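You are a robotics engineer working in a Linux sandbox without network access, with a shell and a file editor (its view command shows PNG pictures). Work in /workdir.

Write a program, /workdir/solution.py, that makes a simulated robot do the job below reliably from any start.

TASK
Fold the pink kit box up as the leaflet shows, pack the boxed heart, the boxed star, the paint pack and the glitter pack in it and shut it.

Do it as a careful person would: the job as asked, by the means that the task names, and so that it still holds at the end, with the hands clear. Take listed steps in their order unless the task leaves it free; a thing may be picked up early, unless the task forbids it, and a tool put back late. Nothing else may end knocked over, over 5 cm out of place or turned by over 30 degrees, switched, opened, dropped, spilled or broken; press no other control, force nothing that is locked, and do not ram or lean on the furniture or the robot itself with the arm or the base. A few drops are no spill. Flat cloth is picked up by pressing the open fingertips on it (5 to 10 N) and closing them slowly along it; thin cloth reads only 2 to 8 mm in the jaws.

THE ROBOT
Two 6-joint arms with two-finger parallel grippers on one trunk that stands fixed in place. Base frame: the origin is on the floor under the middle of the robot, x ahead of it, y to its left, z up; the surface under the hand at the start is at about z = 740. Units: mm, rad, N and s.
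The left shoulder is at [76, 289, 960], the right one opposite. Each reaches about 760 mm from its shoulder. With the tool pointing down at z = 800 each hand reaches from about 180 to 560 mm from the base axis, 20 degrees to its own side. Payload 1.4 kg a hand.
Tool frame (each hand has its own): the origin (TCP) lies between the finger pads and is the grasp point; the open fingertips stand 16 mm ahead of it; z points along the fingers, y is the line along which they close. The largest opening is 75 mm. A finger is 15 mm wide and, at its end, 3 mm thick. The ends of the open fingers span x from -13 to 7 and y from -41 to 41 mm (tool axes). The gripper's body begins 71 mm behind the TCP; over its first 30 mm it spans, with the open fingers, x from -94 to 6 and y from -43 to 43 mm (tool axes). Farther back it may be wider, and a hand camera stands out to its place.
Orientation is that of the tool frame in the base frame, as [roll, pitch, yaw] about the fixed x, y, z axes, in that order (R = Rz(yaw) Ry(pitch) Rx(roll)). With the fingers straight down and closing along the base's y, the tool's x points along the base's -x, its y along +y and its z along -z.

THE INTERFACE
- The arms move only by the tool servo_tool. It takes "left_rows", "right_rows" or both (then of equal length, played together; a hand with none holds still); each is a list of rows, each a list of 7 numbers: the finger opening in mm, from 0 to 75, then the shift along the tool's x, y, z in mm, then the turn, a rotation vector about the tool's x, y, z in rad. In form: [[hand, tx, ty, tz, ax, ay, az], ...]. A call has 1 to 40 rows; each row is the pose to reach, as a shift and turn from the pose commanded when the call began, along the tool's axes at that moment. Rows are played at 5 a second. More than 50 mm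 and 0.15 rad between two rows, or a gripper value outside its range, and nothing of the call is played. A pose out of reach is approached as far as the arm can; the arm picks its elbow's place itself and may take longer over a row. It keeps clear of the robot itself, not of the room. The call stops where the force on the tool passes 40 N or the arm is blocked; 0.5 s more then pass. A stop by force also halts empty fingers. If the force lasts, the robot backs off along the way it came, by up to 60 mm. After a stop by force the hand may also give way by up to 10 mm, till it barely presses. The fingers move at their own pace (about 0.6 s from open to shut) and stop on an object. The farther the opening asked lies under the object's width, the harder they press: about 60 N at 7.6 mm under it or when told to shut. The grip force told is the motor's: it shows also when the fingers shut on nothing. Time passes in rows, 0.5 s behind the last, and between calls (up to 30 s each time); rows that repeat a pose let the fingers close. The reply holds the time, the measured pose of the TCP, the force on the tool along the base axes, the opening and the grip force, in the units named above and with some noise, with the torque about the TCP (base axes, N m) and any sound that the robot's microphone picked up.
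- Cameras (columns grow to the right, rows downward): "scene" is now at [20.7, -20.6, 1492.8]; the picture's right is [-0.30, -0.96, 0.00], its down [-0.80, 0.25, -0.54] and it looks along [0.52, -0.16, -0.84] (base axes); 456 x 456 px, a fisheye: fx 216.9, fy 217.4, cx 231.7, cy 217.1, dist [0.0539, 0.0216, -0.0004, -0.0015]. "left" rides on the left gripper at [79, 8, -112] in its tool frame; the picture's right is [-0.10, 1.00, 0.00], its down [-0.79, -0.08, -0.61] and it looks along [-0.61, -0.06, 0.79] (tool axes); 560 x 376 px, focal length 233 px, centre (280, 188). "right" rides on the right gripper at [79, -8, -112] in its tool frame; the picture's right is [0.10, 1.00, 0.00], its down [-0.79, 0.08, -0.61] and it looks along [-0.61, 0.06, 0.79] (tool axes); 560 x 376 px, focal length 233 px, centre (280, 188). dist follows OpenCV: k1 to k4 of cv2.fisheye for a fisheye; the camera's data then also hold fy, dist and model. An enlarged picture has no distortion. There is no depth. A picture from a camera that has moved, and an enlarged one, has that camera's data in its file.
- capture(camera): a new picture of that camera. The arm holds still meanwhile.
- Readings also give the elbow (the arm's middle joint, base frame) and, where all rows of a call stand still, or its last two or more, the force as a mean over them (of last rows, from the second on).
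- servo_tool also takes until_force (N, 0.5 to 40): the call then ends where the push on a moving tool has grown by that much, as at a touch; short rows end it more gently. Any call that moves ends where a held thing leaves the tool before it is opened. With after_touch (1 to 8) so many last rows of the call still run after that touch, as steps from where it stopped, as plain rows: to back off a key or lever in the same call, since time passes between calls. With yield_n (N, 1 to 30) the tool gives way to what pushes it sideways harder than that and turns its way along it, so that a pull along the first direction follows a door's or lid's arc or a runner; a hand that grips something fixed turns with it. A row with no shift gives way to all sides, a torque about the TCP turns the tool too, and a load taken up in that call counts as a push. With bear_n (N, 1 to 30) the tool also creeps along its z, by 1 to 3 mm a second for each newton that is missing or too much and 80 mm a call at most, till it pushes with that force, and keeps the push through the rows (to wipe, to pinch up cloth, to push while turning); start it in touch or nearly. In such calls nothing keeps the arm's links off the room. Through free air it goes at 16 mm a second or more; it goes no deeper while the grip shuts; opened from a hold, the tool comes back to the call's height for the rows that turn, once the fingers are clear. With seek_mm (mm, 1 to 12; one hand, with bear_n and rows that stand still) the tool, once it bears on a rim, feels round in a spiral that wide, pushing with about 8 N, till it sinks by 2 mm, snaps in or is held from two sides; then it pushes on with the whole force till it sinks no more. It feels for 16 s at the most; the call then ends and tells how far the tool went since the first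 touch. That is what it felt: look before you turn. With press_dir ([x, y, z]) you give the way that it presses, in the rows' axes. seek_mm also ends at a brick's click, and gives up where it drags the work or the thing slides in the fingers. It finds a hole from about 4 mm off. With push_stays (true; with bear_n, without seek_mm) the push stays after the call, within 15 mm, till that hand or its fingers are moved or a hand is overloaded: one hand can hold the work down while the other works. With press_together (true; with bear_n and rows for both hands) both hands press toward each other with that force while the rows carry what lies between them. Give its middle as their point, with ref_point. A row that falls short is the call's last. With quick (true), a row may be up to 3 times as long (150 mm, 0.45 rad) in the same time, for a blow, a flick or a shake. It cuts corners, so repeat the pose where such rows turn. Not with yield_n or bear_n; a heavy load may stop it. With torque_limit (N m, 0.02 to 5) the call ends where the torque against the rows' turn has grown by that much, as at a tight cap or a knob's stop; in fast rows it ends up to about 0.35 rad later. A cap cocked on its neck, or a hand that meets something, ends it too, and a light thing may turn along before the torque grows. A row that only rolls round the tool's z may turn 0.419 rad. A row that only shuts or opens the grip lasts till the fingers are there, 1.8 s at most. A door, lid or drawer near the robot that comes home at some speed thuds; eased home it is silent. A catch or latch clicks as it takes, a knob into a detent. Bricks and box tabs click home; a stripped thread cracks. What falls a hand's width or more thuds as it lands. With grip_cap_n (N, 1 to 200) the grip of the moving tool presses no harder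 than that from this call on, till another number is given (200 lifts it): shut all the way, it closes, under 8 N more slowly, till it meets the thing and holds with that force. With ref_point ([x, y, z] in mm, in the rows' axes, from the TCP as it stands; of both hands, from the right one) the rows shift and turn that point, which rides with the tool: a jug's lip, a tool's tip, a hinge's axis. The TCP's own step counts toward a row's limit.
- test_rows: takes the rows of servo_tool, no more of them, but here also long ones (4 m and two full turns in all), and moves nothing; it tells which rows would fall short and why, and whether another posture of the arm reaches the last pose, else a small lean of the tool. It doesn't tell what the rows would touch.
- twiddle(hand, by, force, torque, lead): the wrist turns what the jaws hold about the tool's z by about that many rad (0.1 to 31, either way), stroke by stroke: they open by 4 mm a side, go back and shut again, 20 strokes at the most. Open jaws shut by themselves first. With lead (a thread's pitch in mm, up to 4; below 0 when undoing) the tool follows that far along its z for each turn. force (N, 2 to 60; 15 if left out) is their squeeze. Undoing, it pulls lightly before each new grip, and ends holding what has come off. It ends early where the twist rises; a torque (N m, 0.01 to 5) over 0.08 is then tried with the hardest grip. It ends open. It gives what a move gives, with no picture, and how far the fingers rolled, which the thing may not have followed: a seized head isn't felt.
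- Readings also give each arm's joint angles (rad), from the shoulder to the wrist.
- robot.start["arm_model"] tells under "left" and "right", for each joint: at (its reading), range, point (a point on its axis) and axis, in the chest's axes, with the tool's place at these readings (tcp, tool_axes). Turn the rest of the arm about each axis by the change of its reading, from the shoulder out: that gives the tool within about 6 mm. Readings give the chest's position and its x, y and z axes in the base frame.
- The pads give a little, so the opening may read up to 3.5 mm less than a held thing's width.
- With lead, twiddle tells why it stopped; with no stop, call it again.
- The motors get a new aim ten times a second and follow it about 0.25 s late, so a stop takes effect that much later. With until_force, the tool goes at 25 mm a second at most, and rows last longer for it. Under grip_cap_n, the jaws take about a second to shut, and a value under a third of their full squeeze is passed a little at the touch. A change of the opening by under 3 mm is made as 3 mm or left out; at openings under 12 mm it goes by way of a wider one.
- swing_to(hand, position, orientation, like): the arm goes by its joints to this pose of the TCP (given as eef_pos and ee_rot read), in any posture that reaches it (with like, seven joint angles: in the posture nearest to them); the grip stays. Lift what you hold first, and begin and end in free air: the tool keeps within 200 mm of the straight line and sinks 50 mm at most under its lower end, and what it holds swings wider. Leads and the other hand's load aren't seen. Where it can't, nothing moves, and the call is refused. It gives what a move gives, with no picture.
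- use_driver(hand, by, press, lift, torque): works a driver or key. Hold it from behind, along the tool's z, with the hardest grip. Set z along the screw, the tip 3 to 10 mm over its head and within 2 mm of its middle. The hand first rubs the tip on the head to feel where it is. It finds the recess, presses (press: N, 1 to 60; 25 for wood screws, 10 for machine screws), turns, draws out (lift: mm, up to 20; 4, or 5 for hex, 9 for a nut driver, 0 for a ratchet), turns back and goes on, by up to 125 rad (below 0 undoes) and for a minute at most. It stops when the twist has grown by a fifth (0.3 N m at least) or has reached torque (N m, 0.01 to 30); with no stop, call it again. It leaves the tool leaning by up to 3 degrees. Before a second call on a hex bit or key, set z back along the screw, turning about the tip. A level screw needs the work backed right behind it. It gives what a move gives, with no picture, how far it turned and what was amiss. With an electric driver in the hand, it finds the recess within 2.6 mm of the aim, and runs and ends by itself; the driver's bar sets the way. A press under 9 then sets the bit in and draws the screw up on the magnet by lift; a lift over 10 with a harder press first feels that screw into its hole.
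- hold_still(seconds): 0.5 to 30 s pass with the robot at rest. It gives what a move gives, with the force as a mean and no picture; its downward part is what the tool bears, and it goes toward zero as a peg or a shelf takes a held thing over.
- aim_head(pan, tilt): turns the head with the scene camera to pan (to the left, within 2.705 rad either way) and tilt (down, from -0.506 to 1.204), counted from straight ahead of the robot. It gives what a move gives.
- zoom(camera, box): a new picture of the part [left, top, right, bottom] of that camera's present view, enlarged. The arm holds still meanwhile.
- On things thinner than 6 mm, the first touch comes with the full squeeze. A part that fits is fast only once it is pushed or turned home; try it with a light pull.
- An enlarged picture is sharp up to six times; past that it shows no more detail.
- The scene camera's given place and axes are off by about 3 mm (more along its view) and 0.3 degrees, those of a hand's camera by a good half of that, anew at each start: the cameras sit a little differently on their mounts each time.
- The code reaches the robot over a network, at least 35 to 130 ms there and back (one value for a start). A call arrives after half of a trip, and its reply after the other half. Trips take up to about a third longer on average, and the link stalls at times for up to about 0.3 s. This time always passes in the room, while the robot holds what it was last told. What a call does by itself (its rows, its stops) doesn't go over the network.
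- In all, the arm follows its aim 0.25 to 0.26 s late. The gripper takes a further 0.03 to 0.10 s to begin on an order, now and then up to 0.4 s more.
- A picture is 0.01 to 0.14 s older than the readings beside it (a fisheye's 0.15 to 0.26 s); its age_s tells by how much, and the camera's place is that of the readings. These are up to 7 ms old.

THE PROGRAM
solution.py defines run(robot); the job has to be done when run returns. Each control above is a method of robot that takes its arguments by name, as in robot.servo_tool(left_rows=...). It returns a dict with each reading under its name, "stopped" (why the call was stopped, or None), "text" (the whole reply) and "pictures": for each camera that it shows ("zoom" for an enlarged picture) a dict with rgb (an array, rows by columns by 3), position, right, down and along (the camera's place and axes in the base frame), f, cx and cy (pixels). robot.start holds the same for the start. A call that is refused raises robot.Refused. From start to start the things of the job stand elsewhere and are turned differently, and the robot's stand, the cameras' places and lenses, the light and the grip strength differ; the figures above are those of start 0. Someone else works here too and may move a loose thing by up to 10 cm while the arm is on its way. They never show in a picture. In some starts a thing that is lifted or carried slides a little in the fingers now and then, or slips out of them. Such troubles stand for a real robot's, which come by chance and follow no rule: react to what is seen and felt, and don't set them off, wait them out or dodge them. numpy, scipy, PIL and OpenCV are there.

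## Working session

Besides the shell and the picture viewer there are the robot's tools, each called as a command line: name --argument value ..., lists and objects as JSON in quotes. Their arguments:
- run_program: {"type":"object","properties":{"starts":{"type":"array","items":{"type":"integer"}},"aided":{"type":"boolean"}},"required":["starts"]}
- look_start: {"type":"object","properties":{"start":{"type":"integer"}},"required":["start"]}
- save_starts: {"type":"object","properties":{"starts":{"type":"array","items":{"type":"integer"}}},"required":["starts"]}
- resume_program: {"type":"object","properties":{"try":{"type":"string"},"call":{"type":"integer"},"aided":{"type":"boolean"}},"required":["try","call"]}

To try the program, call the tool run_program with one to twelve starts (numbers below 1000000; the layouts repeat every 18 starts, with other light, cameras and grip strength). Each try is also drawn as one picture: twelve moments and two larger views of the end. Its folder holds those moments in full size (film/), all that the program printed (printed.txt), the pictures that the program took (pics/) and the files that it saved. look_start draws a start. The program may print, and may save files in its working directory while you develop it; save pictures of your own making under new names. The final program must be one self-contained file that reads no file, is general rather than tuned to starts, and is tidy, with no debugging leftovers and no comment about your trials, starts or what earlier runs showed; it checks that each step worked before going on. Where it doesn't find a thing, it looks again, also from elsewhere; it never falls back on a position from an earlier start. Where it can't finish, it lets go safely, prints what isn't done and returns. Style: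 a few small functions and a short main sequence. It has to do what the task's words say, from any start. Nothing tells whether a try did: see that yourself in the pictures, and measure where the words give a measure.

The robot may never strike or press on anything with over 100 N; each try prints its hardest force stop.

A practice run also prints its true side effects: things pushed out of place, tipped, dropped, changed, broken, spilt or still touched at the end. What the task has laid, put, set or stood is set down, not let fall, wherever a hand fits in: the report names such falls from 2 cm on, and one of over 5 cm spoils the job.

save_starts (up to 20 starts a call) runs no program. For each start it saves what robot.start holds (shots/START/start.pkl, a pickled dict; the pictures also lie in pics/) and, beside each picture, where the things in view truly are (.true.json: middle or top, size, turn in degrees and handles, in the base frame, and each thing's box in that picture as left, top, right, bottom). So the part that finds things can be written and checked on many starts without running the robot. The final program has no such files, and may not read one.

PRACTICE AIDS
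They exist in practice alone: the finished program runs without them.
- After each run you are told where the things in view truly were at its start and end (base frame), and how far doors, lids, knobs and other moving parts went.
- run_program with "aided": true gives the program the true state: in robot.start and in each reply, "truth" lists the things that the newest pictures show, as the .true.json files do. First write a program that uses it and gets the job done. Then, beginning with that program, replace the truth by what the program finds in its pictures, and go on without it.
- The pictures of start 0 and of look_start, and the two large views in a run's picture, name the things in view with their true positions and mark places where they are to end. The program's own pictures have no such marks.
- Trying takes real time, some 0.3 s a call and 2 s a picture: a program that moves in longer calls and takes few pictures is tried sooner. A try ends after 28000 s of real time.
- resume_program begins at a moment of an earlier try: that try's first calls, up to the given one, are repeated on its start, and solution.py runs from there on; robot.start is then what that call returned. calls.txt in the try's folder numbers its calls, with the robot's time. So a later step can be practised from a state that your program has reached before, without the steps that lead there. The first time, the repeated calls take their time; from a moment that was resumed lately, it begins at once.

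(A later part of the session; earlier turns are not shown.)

```bash
cd /workdir; ls; wc -l src/* src_old/*
```

```text
an.py
build.py
cal.pkl
cal0.py
cal1.py
ds.pkl
ds.py
e1.py
e2.py
e3.py
kin.py
lg.py
lib.py
lib0.py
pics
rec.py
rect.py
runs
sheet.py
shots
solution.py
src
src_old
start0
t2.py
t_fit.py
top.py
v
  133 src/a_base.py
  127 src/b_move.py
   74 src/c_box.py
  146 src/c_see.py
   80 src/dev.py
  208 src/e_fold.py
   13 src/f_pack.py
   68 src/g_shut.py
  133 src_old/a_base.py
  127 src_old/b_move.py
  146 src_old/c_see.py
   80 src_old/dev.py
  208 src_old/e_fold.py
   13 src_old/f_pack.py
   68 src_old/g_shut.py
 1624 total
```

```bash
cd /workdir; cat src/a_base.py src/b_move.py
```

```text
import re

import cv2
import numpy as np
from scipy.ndimage import map_coordinates
from scipy.spatial.transform import Rotation

TABLE = 740.0
CARD = 2.6
UP = np.array([0.0, 0.0, 1.0])
TIP = np.array([2.0, 0.0, 16.0])
JOINTS = [0, 1, 3, 4, 5, 6]
STIFF = np.array([72, 72, 72, 10, 10, 10.0])
SAG = np.radians([0, 0.07, 0.17, 0.6, 0.5, 0])
FREE = np.zeros(6)


class Failed(Exception):
    """A step that could not be done."""


def vec(*v):
    return np.array(v, float)


def unit(v):
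    return np.asarray(v, float) / np.linalg.norm(v)


def turn(v):
    return cv2.Rodrigues(np.asarray(v, float))[0]


def rotvec(R):
    return Rotation.from_matrix(R).as_rotvec()


def cross(a, b):
    return np.array([a[1] * b[2] - a[2] * b[1], a[2] * b[0] - a[0] * b[2], a[0] * b[1] - a[1] * b[0]])


def shove(force, at=(0, 0, 0)):
    """A push: a force and its torque, when it acts so far from the middle of the fingertips."""
    return np.r_[force, cross(at, force)]


def attitude(yaw, lean=0.0, toward=0.0):
    """Tool axes: fingers down and turned by yaw, then leant so that they point toward a bearing (degrees)."""
    t = np.radians(toward)
    tilt = turn(np.radians(lean) * vec(np.sin(t), -np.cos(t), 0))
    return tilt @ turn(np.radians(yaw) * UP) @ np.diag([-1.0, 1.0, -1.0])


class Arm:
    """One arm: its kinematics, the errors of its readings and the pose last commanded."""

    def __init__(self, start, side):
        model = start["arm_model"][side]
        chest = np.array(start["chest position"])
        self.side = side
        self.home = np.array(model["at"])[JOINTS]
        self.limits = np.array(model["range"])[JOINTS]
        self.points = np.array(model["point"])[JOINTS] + chest
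        self.axes = [unit(a) for a in np.array(model["axis"])[JOINTS]]
        self.tcp = np.array(model["tcp"]) + chest
        self.tool = Rotation.from_matrix(np.array(model["tool_axes"]).T).as_matrix()
        self.errors = np.zeros(12)
        self.rest = vec(0, 0.8, 1.4, 0.9, 1.57, 0)
        self.read(start)
        self.resync()
        self.grip = min(75.0, self.opening)

    def read(self, reply):
        self.q = np.array(reply[self.side + "_joint angles"])[JOINTS]
        self.seen = (np.array(reply[self.side + "_eef_pos"]),
                     Rotation.from_euler("xyz", reply[self.side + "_ee_rot"]).as_matrix())
        self.opening = reply[self.side + "_opening"]
        self.squeeze = reply[self.side + "_grip_force"]
        self.force = np.array(reply[self.side + "_force"])

    def resync(self):
        """Take the pose that was reached as the commanded one."""
        self.told, self.q_told, self.push, self.adrift = self.seen, self.q, FREE, True
        self.aim = self.where()

    def chain(self, q):
        """TCP, tool axes, joint points and joint axes at these joint angles."""
        R, t, points, axes = np.eye(3), np.zeros(3), [], []
        for axis, point, angle in zip(self.axes, self.points, q - self.home):
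            points.append(R @ point + t)
            axes.append(R @ axis)
            Q = turn(axis * angle)
            t, R = t + R @ (point - Q @ point), R @ Q
        return R @ self.tcp + t, R @ self.tool, np.array(points), np.array(axes)

    def bent(self, q):
        """The chain as it truly stands, with gravity's sag and the calibrated errors."""
        p, R, P, A = self.chain(q)
        masses = [(1, 1.3, (P[1] + P[2]) / 2), (2, 1.0, (P[2] + P[3]) / 2), (3, 0.7, P[4]),
                  (5, 0.8, p + R @ vec(-44, 0, -90))]
        load = [9.8e-3 * A[j] @ cross(UP, sum(m * (c - P[j]) for link, m, c in masses if link >= j))
                for j in range(6)]
        p, R, P, A = self.chain(q + self.errors[:6] + SAG * load)
        return p + self.errors[6:9], R, P + self.errors[6:9], A

    def where(self):
        """True place of the fingertips and true tool axes."""
        p, R = self.bent(self.q - SAG * STIFF * (self.q_told - self.q))[:2]
        return p + R @ TIP, R

    def pushing(self, q, push):
        """The joint angles to command so that the fingertips, held at q, give this push."""
        p, R, P, A = self.bent(q)
        levers = np.cross(A, p + R @ TIP - P)
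        ahead = (1 / STIFF + SAG) * (levers @ push[:3] + A @ push[3:]) / 1000
        ahead /= max(1, np.linalg.norm(ahead @ levers) / 115)
        return np.clip(q + ahead, self.limits[:, 0] + 0.02, self.limits[:, 1] - 0.02)

    def solve(self, tip, R, q):
        """Joint readings that truly give this pose, and the miss in mm and degrees: the tool's attitude gives way first."""
        low, high = self.limits[:, 0] + 0.04, self.limits[:, 1] - 0.04
        for _ in range(40):
            p, S, P, A = self.bent(q)
            p = p + S @ TIP
            miss = np.r_[tip - p, 15 * rotvec(R @ S.T)]
            J = np.vstack([np.cross(A, p - P).T, 15 * A.T])
            for _ in range(3):
                step = np.linalg.solve(J.T @ J + 3 * np.eye(6), J.T @ miss)
                J[:, ((q <= low) & (step < 0)) | ((q >= high) & (step > 0))] = 0
            q = np.clip(q + step / max(1, np.abs(step).max() / 0.3), low, high)
            if np.abs(step).max() < 3e-4:
                break
        return q, np.linalg.norm(miss[:3]), np.degrees(np.linalg.norm(miss[3:]) / 15)


def between(a, b, step, swing=0.125):
    """Poses (tip, axes, opening, push) from a to b, in rows no longer than step."""
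    w = rotvec(a[1].T @ b[1])
    n = int(max(1, np.ceil(np.linalg.norm(b[0] - a[0]) / step), np.ceil(np.linalg.norm(w) / swing),
                np.ceil(np.linalg.norm(b[3][:3] - a[3][:3]) / 4)))
    return [(a[0] + (b[0] - a[0]) * t, a[1] @ turn(w * t), b[2], a[3] + (b[3] - a[3]) * t)
            for t in np.arange(1, n + 1) / n]


def evened(paths):
    n = max(map(len, paths.values()))
    return {arm: rows + rows[-1:] * (n - len(rows)) for arm, rows in paths.items()}


class Rig:
    """The robot with its two calibrated arms."""

    def __init__(self, robot):
        self.robot = robot
        self.left, self.right = Arm(robot.start, "left"), Arm(robot.start, "right")
        self.arms = (self.left, self.right)
        self.heard = ""

    def path(self, arm, stops, step):
        """Rows (tip, axes, opening, push, joint angles) through the stops; None in a stop keeps the last value."""
        last, poses = (*arm.aim, arm.grip, arm.push), []
        for stop in stops:
            if len(stop) == 3 and stop[0] is None and stop[1] is None:
                poses += [last] * 2
            poses += between(last, [old if new is None else new for old, new in zip(last, (*stop, None, None, None))], step)
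            last = poses[-1]
        q, told, rows = arm.q, arm.q_told, []
        for tip, R, grip, push in poses:
            q, miss, askew = arm.solve(tip, R, q)
            if miss > 3 or askew > 45:
                raise Failed(f"the {arm.side} hand does not reach {tip.round()}")
            goal = arm.pushing(q, push)
            (p0, R0), (p1, R1) = arm.chain(told)[:2], arm.chain(goal)[:2]
            n = int(max(np.linalg.norm(p1 - p0) / 44, np.linalg.norm(rotvec(R0.T @ R1)) / 0.135)) + 1
            rows += [(tip, R, grip, push, told + (goal - told) * k / n) for k in range(1, n + 1)]
            told = goal
        return rows

    def send(self, paths, **options):
        call = {}
        for arm, rows in paths.items():
            p0, R0 = arm.told
            call[arm.side + "_rows"] = out = []
            for tip, R, grip, push, q in rows:
                p, S = arm.chain(q)[:2]
                out.append([float(v) for v in (grip, *(R0.T @ (p - p0)), *rotvec(R0.T @ S))])
            arm.told, arm.q_told, arm.aim, arm.grip, arm.push = (p, S), q, (tip, R), grip, push
        reply = self.robot.servo_tool(**call, **options)
        self.heard += reply["text"]
        for arm in self.arms:
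            arm.read(reply)
        return reply

    def play(self, paths, **options):
        """Plays the rows. After a jolt to a pressing hand or a snap in the jaws, both hands take up their work again."""
        self.heard = ""
        for _ in range(6):
            paths = evened(paths)
            while True:
                reply = self.send({arm: rows[:40] for arm, rows in paths.items()}, **options)
                if reply["stopped"] or "out of reach" in reply["text"]:
                    break
                paths = {arm: rows[40:] for arm, rows in paths.items()}
                if not any(paths.values()):
                    return
            jolt = re.search(r"row (\d+) \((\w+) hand\): the (force|held thing)", reply["stopped"] or "")
            done = max(0, int(jolt[1]) - 2) if jolt else 0
            left = {arm: paths[arm][done:] if arm in paths else [(*arm.aim, arm.grip, arm.push)] for arm in self.arms}
            for arm in self.arms if reply["stopped"] else paths:
                arm.resync()
            if not jolt or jolt[3] == "force" and not left[getattr(self, jolt[2])][0][3].any():
                break
            again = evened({arm: self.path(arm, [left[arm][0][:4]], 10) for arm in self.arms})
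            paths = {arm: again[arm] + left[arm][1:] for arm in self.arms}
        raise Failed("a move was stopped: " + (reply["stopped"] or "out of reach"))

    def anchor(self, arm):
        """After a stop the commanded pose is only roughly known: an absolute move in free air sets it again."""
        if arm.adrift:
            p, R = arm.told
            reply = self.robot.swing_to(hand=arm.side, position=p.tolist(), like=np.insert(arm.q_told, 2, 0).tolist(),
                                        orientation=Rotation.from_matrix(R).as_euler("xyz").tolist())
            arm.read(reply)
            arm.adrift = False

    def go(self, arm, *stops, step=35, **options):
        self.play({arm: self.path(arm, stops, step)}, **options)

    def track(self, arm, *stops, trim=FREE[:3]):
        """Goes from stop to stop, each time making up for what the soft joints fell short; gives the last correction."""
        for tip, *rest in stops:
            self.go(arm, (tip + trim, *rest), step=8)
            trim = np.clip(trim + 0.8 * (tip - arm.where()[0]), -14, 14)
        return trim

    def both(self, stops, step=35):
        self.play({arm: self.path(arm, way, step) for arm, way in stops.items()})


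def strain(arm, poses):
    """How far, in degrees, the tool's attitude has to give way along these poses."""
    q, worst = arm.rest, 0
    for tip, R, *_ in poses:
        q, miss, askew = arm.solve(tip, R, q)
        worst = max(worst, askew + 10 * miss)
    return worst


def bearing(v):
    return np.degrees(np.arctan2(v[1], v[0]))


def wrap(angle, period=360):
    return (angle + period / 2) % period - period / 2


def heading(arm, point, yaw):
    """Of the two yaws that close the fingers along the same line, the one that suits the wrist."""
    ahead = bearing(point - arm.points[0])
    return ahead + wrap(yaw - ahead, 180)
```

```bash
cd /workdir; cat src/c_box.py src/c_see.py
```

```text
def mirrored(half):
    return [(-half[0][0], half[0][1]), *half, *[(-x, y) for x, y in half[:0:-1]]]


# The flat blank: each panel's parent and outline. The first edge is its crease. Side 1 is at +x, side -1 mirrors it.
PANELS = {
    "base": (None, mirrored([(86.5, -61.5), (86.5, 61.5)])),
    "front wall": ("base", mirrored([(87.5, -61.5), (87.5, -107)])),
    "wall top": ("front wall", mirrored([(83.5, -107), (83.5, -113.5)])),
    "inner wall": ("wall top", mirrored([(83.2, -113.5), (81, -156), (65.5, -156), (63, -159.3), (33, -159.3), (30, -156)])),
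    "back wall": ("base", mirrored([(87.5, 61.5), (87.5, 107.5)])),
    "lid": ("back wall", mirrored([(83, 107.5), (83, 221)])),
    "flap": ("lid", mirrored([(77.5, 221), (65, 257.5)])),
}
for _s in (1, -1):
    for _name, _parent, _outline in (
            ("side", "base", [(86.5, -58.5), (86.5, 58.5), (131.5, 58.5), (131.5, -58.5)]),
            ("front ear", ("side", _s), [(90, -58.5), (129.5, -58.5), (129.5, -97), (119, -116), (90, -116)]),
            ("back ear", ("side", _s), [(90, 58.5), (129.5, 58.5), (129.5, 91.5), (119, 111.5), (90, 111.5)]),
            ("wing", "lid", [(83, 114), (83, 214), (118.5, 200.5), (118.5, 154), (104.5, 128.5), (96, 119.5), (89, 115.5)])):
        PANELS[_name, _s] = _parent, [(_s * x, y) for x, y in _outline]


class Frame:
    """A place on the table. For the box, x points to a side, y toward the lid and z up from the table."""

    def __init__(self, x, y, yaw):
        self.pose = dict(x=x, y=y, yaw=yaw)

    origin = property(lambda self: vec(self.pose["x"], self.pose["y"], TABLE))
    yaw = property(lambda self: self.pose["yaw"])
    R = property(lambda self: turn(np.radians(self.yaw) * UP))

    def at(self, *p):
        return self.origin + self.R @ vec(*p)

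    def local(self, p):
        return (p - self.origin) @ self.R


def hinged(outline):
    """A panel's corners, a point on its crease and the way that the panel lies from there."""
    corners = np.array([(x, y, CARD / 2) for x, y in outline])
    out = unit(cross(corners[1] - corners[0], UP))
    return corners, corners[0], out * np.sign(out @ (corners[2] - corners[0]))


HINGED = {part: hinged(outline) for part, (_, outline) in PANELS.items()}


class Box(Frame):
    """The kit box: its place and, in degrees, how far each panel is folded."""

    def __init__(self, x, y, yaw):
        super().__init__(x, y, yaw)
        self.pose.update(dict.fromkeys(PANELS, 0.0))

    def faces(self, eye):
        """What the eye sees, from the bottom up: polygons, each with whether it is pink (a cut edge is not)."""
        placed, slabs = {None: (self.R, self.origin)}, []
        for part, (parent, _) in PANELS.items():
            corners, point, out = HINGED[part]
            R, t = placed[parent]
            Q = turn(np.radians(self.pose[part]) * cross(out, UP))
            placed[part] = R, t = R @ Q, t + R @ (point - Q @ point)
            middle = corners @ R.T + t
            skin = R[:, 2] * np.copysign(CARD / 2, R[:, 2] @ (eye - middle[0]))
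            slabs.append((middle + skin, middle - skin))
        for near, far in sorted(slabs, key=lambda slab: round(slab[0][:, 2].mean() / 4)):
            if near[:, 2].max() > TABLE + 8:
                yield np.r_[near[1:], near[:1], far[:1], far[:0:-1]], False
            yield near, True


BLANK = [[(0, 257.5), (65, 257.5), (77.5, 221), (82.5, 221), (83, 214), (118.5, 200.5), (118.5, 154),
          (104.5, 128.5), (96, 119.5), (89, 115.5)],
         [(90, 111.5), (119, 111.5), (129.5, 91.5), (129.5, 59), (131.5, 58.5), (131.5, -58.5), (129.5, -59),
          (129.5, -97), (119, -116), (90, -116)],
         [(83.2, -116), (81, -156), (65.5, -156), (63, -159.3), (33, -159.3), (30, -156), (0, -156)]]


class Frame:
    """The box's place on the table: x to its right side, y toward its lid, z up from the table."""

    def __init__(self, x, y, yaw):
        self.origin, self.yaw, self.R = vec(x, y, TABLE), yaw, turn(yaw * UP)

    def at(self, *p):
        return self.origin + self.R @ vec(*p)

    def local(self, p):
        return (p - self.origin) @ self.R


class View:
    """A picture with its camera."""

    def __init__(self, picture):
        self.rgb = picture["rgb"]
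        self.eye = np.array(picture["position"], float)
        self.R = Rotation.from_matrix(np.array([picture[k] for k in ("right", "down", "along")]).T).as_matrix()
        self.f, self.centre = picture["f"], vec(picture["cx"], picture["cy"]) - 0.5
        log = np.log(cv2.GaussianBlur(self.rgb.astype(np.float32), (0, 0), 0.8) + 8)
        self.pink = log[..., 0] + log[..., 2] - 2 * log[..., 1]

    def project(self, points):
        c = (points - self.eye) @ self.R
        return self.centre + self.f * c[..., :2] / np.maximum(c[..., 2:], 1)


def blank_outline(box):
    points, normals = [], []
    for line in BLANK:
        for a, b in zip(np.array(line), np.array(line[1:])):
            n, d = int(np.linalg.norm(b - a) // 6), unit(b - a)
            for k in range(n):
                x, y = a + (b - a) * (k + 0.5) / n
                for s in (1, -1):
                    points.append(box.at(s * x, y, CARD))
                    normals.append(box.R @ vec(-s * d[1], d[0], 0))
    return np.array(points), np.array(normals)


def edge_offsets(view, u, n, reach):
    """How far along each normal the picture turns from pink to wood, and whether it does."""
    s = np.arange(-reach - 2, reach + 2.01, 0.5)
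    q = u[:, None] + s[None, :, None] * n[:, None]
    v = map_coordinates(view.pink, [q[..., 1], q[..., 0]], order=1, cval=np.nan)
    s, rows = s[4:-4], np.arange(len(u))
    step = np.nan_to_num(np.where((v[:, :-8] > 0.15) & (v[:, 8:] < -0.1), v[:, :-8] - v[:, 8:], 0))
    slope = np.nan_to_num(v[:, 2:-6] - v[:, 6:-2]) * (step > 0)
    k = np.argmax(slope * (1 - 0.3 * np.abs(s) / reach), 1)
    w = np.maximum(slope - 0.5 * slope[rows, k][:, None], 0) * (np.abs(s - s[k][:, None]) <= 2)
    return (w * s).sum(1) / (w.sum(1) + 1e-9), step[rows, k] > 0.35


def locate_camera(view, box):
    """Moves the view's camera till the flat blank's outline fits; gives the fit's information matrix."""
    points, normals = blank_outline(box)
    eye0, R0 = view.eye, view.R
    prior = np.diag([1 / 10 ** 2] * 3 + [1 / 60 ** 2] * 3)
    for reach in (35, 30, 25, 18, 12, 8, 5, 4, 3, 3):
        u = view.project(points)
        t = view.project(points + np.cross(UP, normals)) - u
        n = np.c_[t[:, 1], -t[:, 0]] / (np.linalg.norm(t, axis=1)[:, None] + 1e-9)
        n *= np.sign(np.sum(n * (view.project(points + normals) - u), 1))[:, None]
        d, good = edge_offsets(view, u, n, reach)
        if good.sum() < 30:
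            return None
        moves = [np.broadcast_to(e, points.shape) for e in np.eye(3)]
        moves += [np.cross(e * 1e-3, points - view.eye) for e in np.eye(3)]
        J = np.array([np.sum((view.project(points - m) - u) * n, 1) for m in moves]).T[good]
        d, x, sofar = d[good], np.zeros(6), np.r_[view.eye - eye0, 1e3 * rotvec(view.R @ R0.T)]
        for _ in range(10):
            w = 1 / ((reach / 5) ** 2 + (d - J @ x) ** 2)
            info = J.T @ (J * w[:, None]) + prior
            x = np.linalg.solve(info, J.T @ (w * d) - prior @ sofar)
        view.eye, view.R = view.eye + x[:3], turn(x[3:] * 1e-3) @ view.R
    return info if np.median(np.abs(d - J @ x)) < 0.5 else None


def hand_view(rig, arm):
    """A picture of the hand's camera, placed by the calibrated arm."""
    view = View(rig.robot.capture(camera=arm.side)["pictures"][arm.side])
    p0, R0 = arm.seen
    view.mount = R0.T @ (view.eye - p0), R0.T @ view.R
    view.q = arm.q
    view.eye, view.R = camera_pose(arm, view)
    return view


def camera_pose(arm, view):
    p, R = arm.bent(view.q)[:2]
    return p + R @ (view.mount[0] + arm.errors[9:]), R @ view.mount[1]


def fit_errors(arm, fits):
    """Joint offsets, base shift and camera shift that explain where the hand's camera truly was."""
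    spread = np.r_[np.radians([0.5, 1, 1, 2, 2, 4]), 8, 8, 8, 1.7, 1.7, 1.7]

    def misses():
        out = []
        for view, info in fits:
            eye, R = camera_pose(arm, view)
            noise = np.linalg.inv(info) + np.diag([0.7 ** 2] * 3 + [3.0 ** 2] * 3)
            out.append(np.linalg.solve(np.linalg.cholesky(noise), np.r_[view.eye - eye, 1e3 * rotvec(view.R @ R.T)]))
        return np.concatenate(out + [arm.errors / spread])

    for _ in range(3):
        r, base, J = misses(), arm.errors, []
        for e in np.diag(spread * 0.01):
            arm.errors = base + e
            J.append((misses() - r) / 0.01)
        arm.errors = base - spread * np.linalg.lstsq(np.array(J).T, r, rcond=None)[0]
    p, R = arm.bent(arm.q_told)[:2]
    arm.aim = p + R @ TIP, R
    return np.sqrt(np.mean(misses() ** 2))


def calibrate(rig, arm, box):
    s = 1 if arm is rig.right else -1
    fits = []
    for yaw, lean, toward, height in ((20, 10, 180, 150), (-20, 25, 90, 110), (45, 35, 45, 100), (90, 20, 130, 110),
                                      (130, 30, 90, 90), (60, 0, 0, 80), (0, 25, -20, 110)):
        R = attitude(s * yaw, lean, s * toward)
        sight, eye = R @ unit([-0.3, 0, 0.95]), R @ vec(77, 0, -128)
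        tip = box.at(0, 20, 0) - sight * (height + eye[2]) / -sight[2] - eye
        try:
            rig.go(arm, (tip, R, 0))
        except Failed as e:
            print(e)
            continue
        view = hand_view(rig, arm)
        info = locate_camera(view, box)
        if info is not None:
            fits.append((view, info))
            rms = fit_errors(arm, fits)
    print(arm.side, len(fits), round(rms, 2), np.degrees(arm.errors[:6]).round(1), arm.errors[6:].round(1))
```

```bash
cd /workdir; cat src/e_fold.py src/f_pack.py src/g_shut.py
```

```text
class Crease:
    """A crease of the flat blank: a point on it, the way its flap lies and the flap's length."""

    def __init__(self, box, x, y, way, length):
        self.point, self.length = box.at(x, y, CARD / 2), length
        self.bearing = np.degrees(box.yaw) + way
        self.out = turn(np.radians(self.bearing) * UP)[:, 0]

    def axes(self, angle):
        a = np.radians(angle)
        return np.cos(a) * self.out + np.sin(a) * UP, np.cos(a) * UP - np.sin(a) * self.out

    def at(self, angle, radius, under=0.0):
        along, normal = self.axes(angle)
        return self.point + radius * along - under * normal

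    def force(self, angle, size):
        return shove(size * self.axes(angle)[1])

    def angle(self, p):
        return np.degrees(np.arctan2(p[2] - self.point[2], (p - self.point) @ self.out))

    def tool(self, arm, lean, tilt=0):
        """Fingers closing across the crease, leant outward by lean and along the crease by tilt."""
        yaw = heading(arm, self.point, self.bearing + 90)
        return attitude(yaw, lean, self.bearing) @ turn(vec(0, -np.radians(tilt), 0))


def pin(rig, arm, point, force=14, lean=30):
    """Holds the card down with the shut fingertips, the hand leaning back to its own side."""
    s = 1 if arm is rig.right else -1
    R = attitude(s * 30, lean, s * 80)
    rig.go(arm, (point + 80 * UP, R, 0, FREE))
    rig.go(arm, (point + 12 * UP,), (point + 4 * UP,), (point,), (None, None, None, shove(-force * UP)), step=18)


def pry(rig, arm, crease, start, upto, hold=0, press=24, squeeze=13):
    """One fingertip pins the card behind the crease; the other's pad takes the flap's edge and rolls it up."""
    def straddle(behind, roll, opening, ask, push, on_one=True):
        half = (opening / 2 + 1.5) * crease.axes(roll)[0]
        force = -push * UP - (roll > 0) * push / 6 * crease.out
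        return crease.at(0, -behind, -CARD / 2) + half, crease.tool(arm, roll, tilt), ask, shove(force, -half * on_one)

    def rolling(behind, angles, push):
        def seen_from_foot(a, radius, under=0):
            way = crease.at(a, radius, under) - crease.at(0, -behind, -CARD / 2)
            return way, np.degrees(np.arcsin(unit(way)[2]))

        for a in angles:
            way, roll = seen_from_foot(a, crease.length) if a < 120 else seen_from_foot(a, behind / 2, 2.8)
            if a < 120:
                roll = min(30, roll - max(0, seen_from_foot(start, crease.length)[1] - 2)) if a < 110 else 30
            opening = way @ crease.axes(roll)[0] - 1.5
            yield straddle(behind, roll, opening, max(12, opening - np.interp(a, [80, 110], [10, 3])), push, a < 160)

    behind = 68 - crease.length * np.cos(np.radians(start))
    for tilt in (0, 10, 20, 30):
        if strain(arm, rolling(behind, range(start, upto, 15), 0)) < 1:
            break
    tip, R = straddle(behind, 2 if start else -2.5, 74.5, 0, 0)[:2]
    rig.go(arm, (tip + 70 * UP, R, 74.5, FREE), (tip + 35 * UP,), grip_cap_n=squeeze)
    landing = [(tip + 4 * UP,), (tip + UP,), (tip, R, None, shove(-4 * UP))]
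    if start:
        rig.go(arm, *landing, straddle(behind, 2, 74.5, 74.5, press), step=7)
    else:
        rig.go(arm, *landing, (tip, R, None, shove(-0.7 * press * UP)), step=7)
        for ask in (55, 50, 45):
            rig.go(arm, (None, None, ask))
            print('  bite', arm.opening, arm.squeeze)
            if arm.opening > ask + 2:
                break
        behind = arm.opening + 1.5 - crease.length
    way = list(rolling(behind, [start] * 2 + list(range(start, upto + 1, 3)), press))
    rig.go(arm, *way)
    print('pry tilt', tilt, 'ask', round(way[-1][2], 1), arm.opening, arm.squeeze); tell(arm, rig.box); snap(rig, 'roll')
    if hold:
        rig.robot.hold_still(seconds=hold)
    back = list(rolling(behind, range(upto, min(80, (start + upto) // 2 - 10), -10), 8))
    rig.go(arm, *[(tip, R, min(75, ask + min(20, 4 * k)), push) for k, (tip, R, ask, push) in enumerate(back, 1 if hold else 5)], grip_cap_n=200)
    unpin(rig, arm)


def unpin(rig, arm):
    """Lifts a pressing hand off without dragging the card."""
    tip = vec(*arm.where()[0][:2], arm.aim[0][2])
    rig.go(arm, (tip,), (None, None, None, FREE), (tip + 70 * UP,))


def lay_over(rig, arm, holder, spot, crease, upto, lean, torque, hold=15):
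    """Pushes a raised flap up by its edge, lays it over and keeps it there till the crease has set."""
    def pushing(angle):
        now = np.interp(angle, [70, 150], [lean, min(lean, 10)])
        face, depth = max(angle, 107 - now), 0.3 * crease.length
        along, normal = crease.axes(face)
        way = max(angle, face - 20)
        lever = crease.length * np.cos(np.radians(way - angle)) if angle < face else crease.length - depth
        tip = crease.at(angle, crease.length) - depth * along - 3 * normal
        tip[2] = max(tip[2], TABLE + 4)
        return tip, crease.tool(arm, -now), 0, shove((torque / lever + 1) * crease.axes(way)[1])

    R = crease.tool(arm, -lean)
    rig.go(arm, (crease.at(0, crease.length + 15, -70), R, 0, FREE))
    rig.go(arm, (crease.at(0, crease.length + 12, -5),), (crease.at(0, crease.length - 14, -5),), (None,), step=10)
    rig.go(arm, (crease.at(0, crease.length - 14, 0),), (None, None, None, shove(-6 * UP)), step=3)
    tell(arm, rig.box)
    pin(rig, holder, spot, 16, 30)
    tell(arm, rig.box); snap(rig, 'pinned')
    rig.go(arm, *map(pushing, range(32, upto, 8)), pushing(upto), step=8)
    tell(arm, rig.box, 'angle %.0f' % crease.angle(arm.where()[0])); snap(rig, 'over')
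    rig.robot.hold_still(seconds=hold)
    rig.go(arm, *[(crease.at(a, 0.75 * crease.length, 4), None, 0, FREE) for a in range(upto - 20, 70, -20)],
           (crease.at(75, crease.length + 40, 10),), step=15)
    unpin(rig, holder)


def carry(rig, arm, box, side, goal):
    """Takes the box by a standing side and slides it to the goal."""
    grip = vec(side * 88, 0, 26)
    yaw = heading(arm, box.at(*grip), np.degrees(box.yaw) + 90) - np.degrees(box.yaw)
    middle, swing = vec(0, 49, 0), np.radians(wrap(np.degrees(goal.yaw - box.yaw)))
    a, b = box.at(*middle), goal.at(*middle)
    way = []
    for t in np.linspace(0, 1, 11):
        now = box.yaw + swing * t
        centre = a + (b - a) * t - vec(25 * np.sin(np.pi * t ** 0.5), 0, 0)
        way.append((centre + turn(now * UP) @ (grip - middle), attitude(yaw + np.degrees(now))))
    print('carry', strain(arm, way))
    tip, R = way[0]
    rig.go(arm, (tip + 70 * UP + box.R @ vec(side * 4, 0, 0), R, 45, FREE))
    rig.go(arm, (tip + box.R @ vec(side * 4, 0, 0),), (tip, R, 20), (None, None, 0), step=15, grip_cap_n=30)
    print(arm.opening)
    rig.go(arm, *way, step=15)
    rig.go(arm, (None, None, 35), (None,), (arm.aim[0] + 70 * UP,), grip_cap_n=200)


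def fold_ear(rig, arm, box, sx, sy, upto=145, hold=10):
    """Takes a standing ear by its faces and swings it in, well past square."""
    def along(angle):
        return box.R @ vec(-sx * np.sin(np.radians(angle)), sy * np.cos(np.radians(angle)), 0)

    def swung(angle, opening, height=29, out=0):
        tip = box.at(sx * (86.5 + out), sy * 58.5, height) + 40 * along(angle)
        ahead = bearing(tip - arm.points[0])
        return tip, attitude(np.clip(midway + sx * sy * (angle - 75), ahead - 108, ahead + 108)), opening, FREE

    midway = heading(arm, box.at(sx * 86.5, sy * 58.5, 0), bearing(along(75)))
    rig.go(arm, swung(0, 44, 85, 5), grip_cap_n=12)
    rig.go(arm, swung(0, 44, 29, 5), swung(10, 20, out=2), swung(20, 12), (None, None, 0), step=15)
    grip = arm.opening
    rig.go(arm, *[swung(a, 0) for a in range(35, upto + 1, 10)])
    tell(arm, box, 'ear %.1f' % grip); snap(rig, 'swung')
    rig.robot.hold_still(seconds=hold)
    rig.go(arm, *[swung(a, 0) for a in range(upto - 15, 84, -15)], (None, None, 30), swung(85, 30, 85), grip_cap_n=200)


def tip_up(rig, arm, box, sx, sy, angle):
    """Tips the box by an ear over its front or back edge, so that the table bends that wall up."""
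    hinge, ear = box.at(0, sy * 61.5, 0), box.at(sx * 48, sy * 60, 20)
    R = attitude(heading(arm, ear, np.degrees(box.yaw)))

    def tipped(a):
        Q = turn(-sy * np.radians(a) * box.R[:, 0])
        return hinge + Q @ (ear - hinge), Q @ R, 0, shove(-min(7, a) * UP)

    rig.go(arm, (ear + 70 * UP, R, 36, FREE))
    rig.go(arm, (ear,), (None, None, 0), step=15, grip_cap_n=40)
    print('ear', arm.opening)
    rig.go(arm, *map(tipped, range(4, angle + 1, 4)))
    tell(arm, box); snap(rig, 'tipped', 160)
    rig.go(arm, *map(tipped, range(angle - 4, -1, -4)), (None, None, 30), (ear + 70 * UP,), grip_cap_n=200)


def roll_front(rig, arm, box):
    """Raises the front wall and rolls its inner wall over the ears, one finger leading and the other backing."""
    front, top = Crease(box, 0, -61.5, -90, 94.5), Crease(box, 0, -58, -90, 42.5)
    top.point = box.at(0, -58, 46.5)

    def rolling(angle):
        lean = np.interp(angle, [120, 140, 190, 240], [30, 20, 20, 0])
        lead, across = top.at(angle, np.interp(angle, [185, 235], [28, 37]), 3), -top.axes(-lean)[0]
        back = np.interp(angle, [115, 140, 160, 185, 270], [-45, -88, -88, -63, -61])
        opening = max(0, (box.local(lead)[1] - 1.5 - back) / np.cos(np.radians(lean)))
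        half = (opening / 2 + 1.5) * across
        force = 8 * top.axes(angle)[1] if angle < 185 else 8 * np.cos(np.radians(angle)) * UP
        return lead - half, front.tool(arm, -lean), opening, shove(force, half)

    R = front.tool(arm, -35)
    rig.go(arm, (front.at(0, 110, -70), R, 0, FREE))
    rig.go(arm, (front.at(0, 108, -3),), step=15)
    rig.go(arm, (front.at(0, 87, -3),), *[(front.at(a, np.interp(a, [8, 40], [85, 77]), 3), R, 0, front.force(a + 20, 4))
                                        for a in range(8, 101, 8)], step=10)
    tell(arm, box, 'up'); snap(rig, 'up')
    for lo, hi in ((120, 190), (195, 245)):
        rig.go(arm, *map(rolling, range(lo, hi + 1, 5)), step=8)
        tell(arm, box, 'a%d' % hi); snap(rig)
    rig.go(arm, (box.at(0, -57, 16), None, 0, FREE), grip_cap_n=25)
    for force in (24, 30, 33):
        rig.go(arm, (box.at(0, -58, 12), None, 0, shove(-force * UP)), (None,), (None,))
        if "click" in rig.heard:
            break
    tell(arm, box); snap(rig, 'pushed')
    rig.go(arm, (None, None, 0, FREE), (None, None, 24), (box.at(0, -58, 75),), (None, None, 0), grip_cap_n=200)
    rig.go(arm, (box.at(0, -58, 55), attitude(heading(arm, box.origin, np.degrees(box.yaw) + 90))), (box.at(0, -58, 50),),
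           (None, None, None, shove(-25 * UP)), step=12)
    rig.robot.hold_still(seconds=10)
    unpin(rig, arm)


ITEMS = {"boxed heart": (56, 46), "boxed star": (56, 46), "paint pack": (75, 26), "glitter pack": (40, 26)}


def move_item(rig, arm, name, item, goal):
    yaw = heading(arm, item.origin, np.degrees(item.yaw))
    rig.go(arm, (item.at(0, 0, 90), attitude(yaw), 75, FREE))
    rig.go(arm, (item.at(0, 0, 5),), (None, None, 0), step=20, grip_cap_n=20)
    print(name, arm.opening)
    R = attitude(heading(arm, goal.origin, np.degrees(goal.yaw)))
    rig.go(arm, (item.at(0, 0, 80),), (goal.at(0, 0, 80), R))
    rig.go(arm, (goal.at(0, 0, 6),), (None, None, ITEMS[name][1] + 12), (goal.at(0, 0, 90),), step=20, grip_cap_n=200)


def lower_lid(rig, box):
    """The left hand holds a side wall down while the right one pushes the lid up and over, till the wings are in."""
    holder, arm = rig.arms
    back, lid = Crease(box, -50, 61.5, 90, 159.5), Crease(box, -50, 61.5, 90, 113.5)
    lid.point = back.at(90, 46)

    def raising(a):
        depth = np.interp(a, [15, 62], [14, 28])
        along, normal = back.axes(max(a, 62))
        tip = back.at(a, back.length) - depth * along - 3 * normal
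        return tip, back.tool(arm, -45), 0, back.force(max(a, 40), 1.5)

    def lowering(a):
        return lid.at(a, np.interp(a, [90, 140], [85, 75]), 3), None, 0, lid.force(a, 2.8)

    spot = box.at(-86.5, -38, 46)
    rig.go(holder, (spot + 60 * UP, Crease(box, 0, -61.5, -90, 45).tool(holder, -45), 0, FREE))
    rig.go(holder, (spot + 6 * UP,), (spot,), (None, None, None, shove(-22 * UP)), step=12)
    tell(holder, box)
    rig.go(arm, (back.at(0, 185, -70), back.tool(arm, -45), 0, FREE))
    rig.go(arm, (back.at(0, 175, -6),), (back.at(0, 146, -6),), *map(raising, range(18, 60, 6)), step=12)
    tell(arm, box); snap(rig, 'a54', 150)
    rig.go(arm, *map(raising, range(60, 91, 6)), *map(lowering, range(96, 121, 6)), step=12)
    tell(arm, box); snap(rig, 'a120', 150)
    rig.go(arm, *map(lowering, range(126, 151, 6)), step=12)
    tell(arm, box); snap(rig, 'a150', 150)
    tip = vec(*holder.where()[0][:2], holder.aim[0][2])
    rig.go(holder, (tip,), (None, None, None, FREE), (box.at(-86.5, -110, 90),))
    tell(arm, box); snap(rig, 'free', 150)


def tuck_flap(rig, box):
    """The left fingers straddle the flap's crease and steer the flap in, while the right ones back the box."""
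    arm, stop = rig.arms
    lid, front = Crease(box, 30, 61.5, 90, 113.5), Crease(box, 30, -61.5, -90, 45)
    lid.point = lid.at(90, 46)

    def steering(a, bend):
        along, normal = lid.axes(a + bend)
        on_flap, on_lid = lid.at(a, 113.5) + 24 * along - 1.3 * normal, lid.at(a, 88, 1.3)
        on_flap[2] = max(on_flap[2], TABLE + 49)
        across = on_lid - on_flap
        lean = np.degrees(np.arcsin(unit(across)[2]))
        force = np.clip((bend - 53) / 10, 0, 4) * normal + np.interp(a, [163, 168], [1, 4]) * lid.axes(a)[1]
        return (on_flap + on_lid) / 2, front.tool(arm, -max(lean, 5)), np.linalg.norm(across), shove(force)

    tip, R, opening, _ = steering(148, 55)
    rig.go(arm, (tip + box.R @ vec(0, -50, 35), R, opening, FREE), (tip + 15 * UP,))
    trim = rig.track(arm, (tip + 8 * UP,), (tip + 3 * UP,), steering(149, 56))
    tell(arm, box); snap(rig, 'taken')
    foot = box.at(30, 65, 0)
    rig.go(stop, (stop.aim[0] + box.R @ vec(0, 25, 20), None, 0, FREE), (box.at(30, 100, 60), lid.tool(stop, -17)), (foot + box.R @ vec(0, 8, 10),))
    rig.go(stop, (foot + 4 * UP,), (foot,), (None, None, None, shove(-20 * UP)), step=5)
    tell(stop, box); snap(rig, 'backed')
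    checkpoint(rig, 'backed')
    for way in ([(150, 70), (150, 85), (151, 100)], [(152, 112), (153, 115)], [(156, 115), (159, 115)], [(162, 112), (165, 105)], [(168, 100), (171, 95)],
                [(175, 90), (178, 88), (181, 88)]):
        trim = rig.track(arm, *[steering(*w) for w in way], trim=trim)
        print(way[-1], box.local(steering(*way[-1])[0]), trim @ box.R); tell(arm, box); snap(rig, '', cam='left')
    checkpoint(rig, 'pressed')
    rig.robot.hold_still(seconds=20)
    unpin(rig, stop)
    tip = arm.where()[0]
    rig.go(arm, (tip, None, None, FREE), (tip + 8 * UP,), step=2)
    snap(rig, 'eased', cam='left')
    rig.go(arm, (tip + 80 * UP,), step=10)
```

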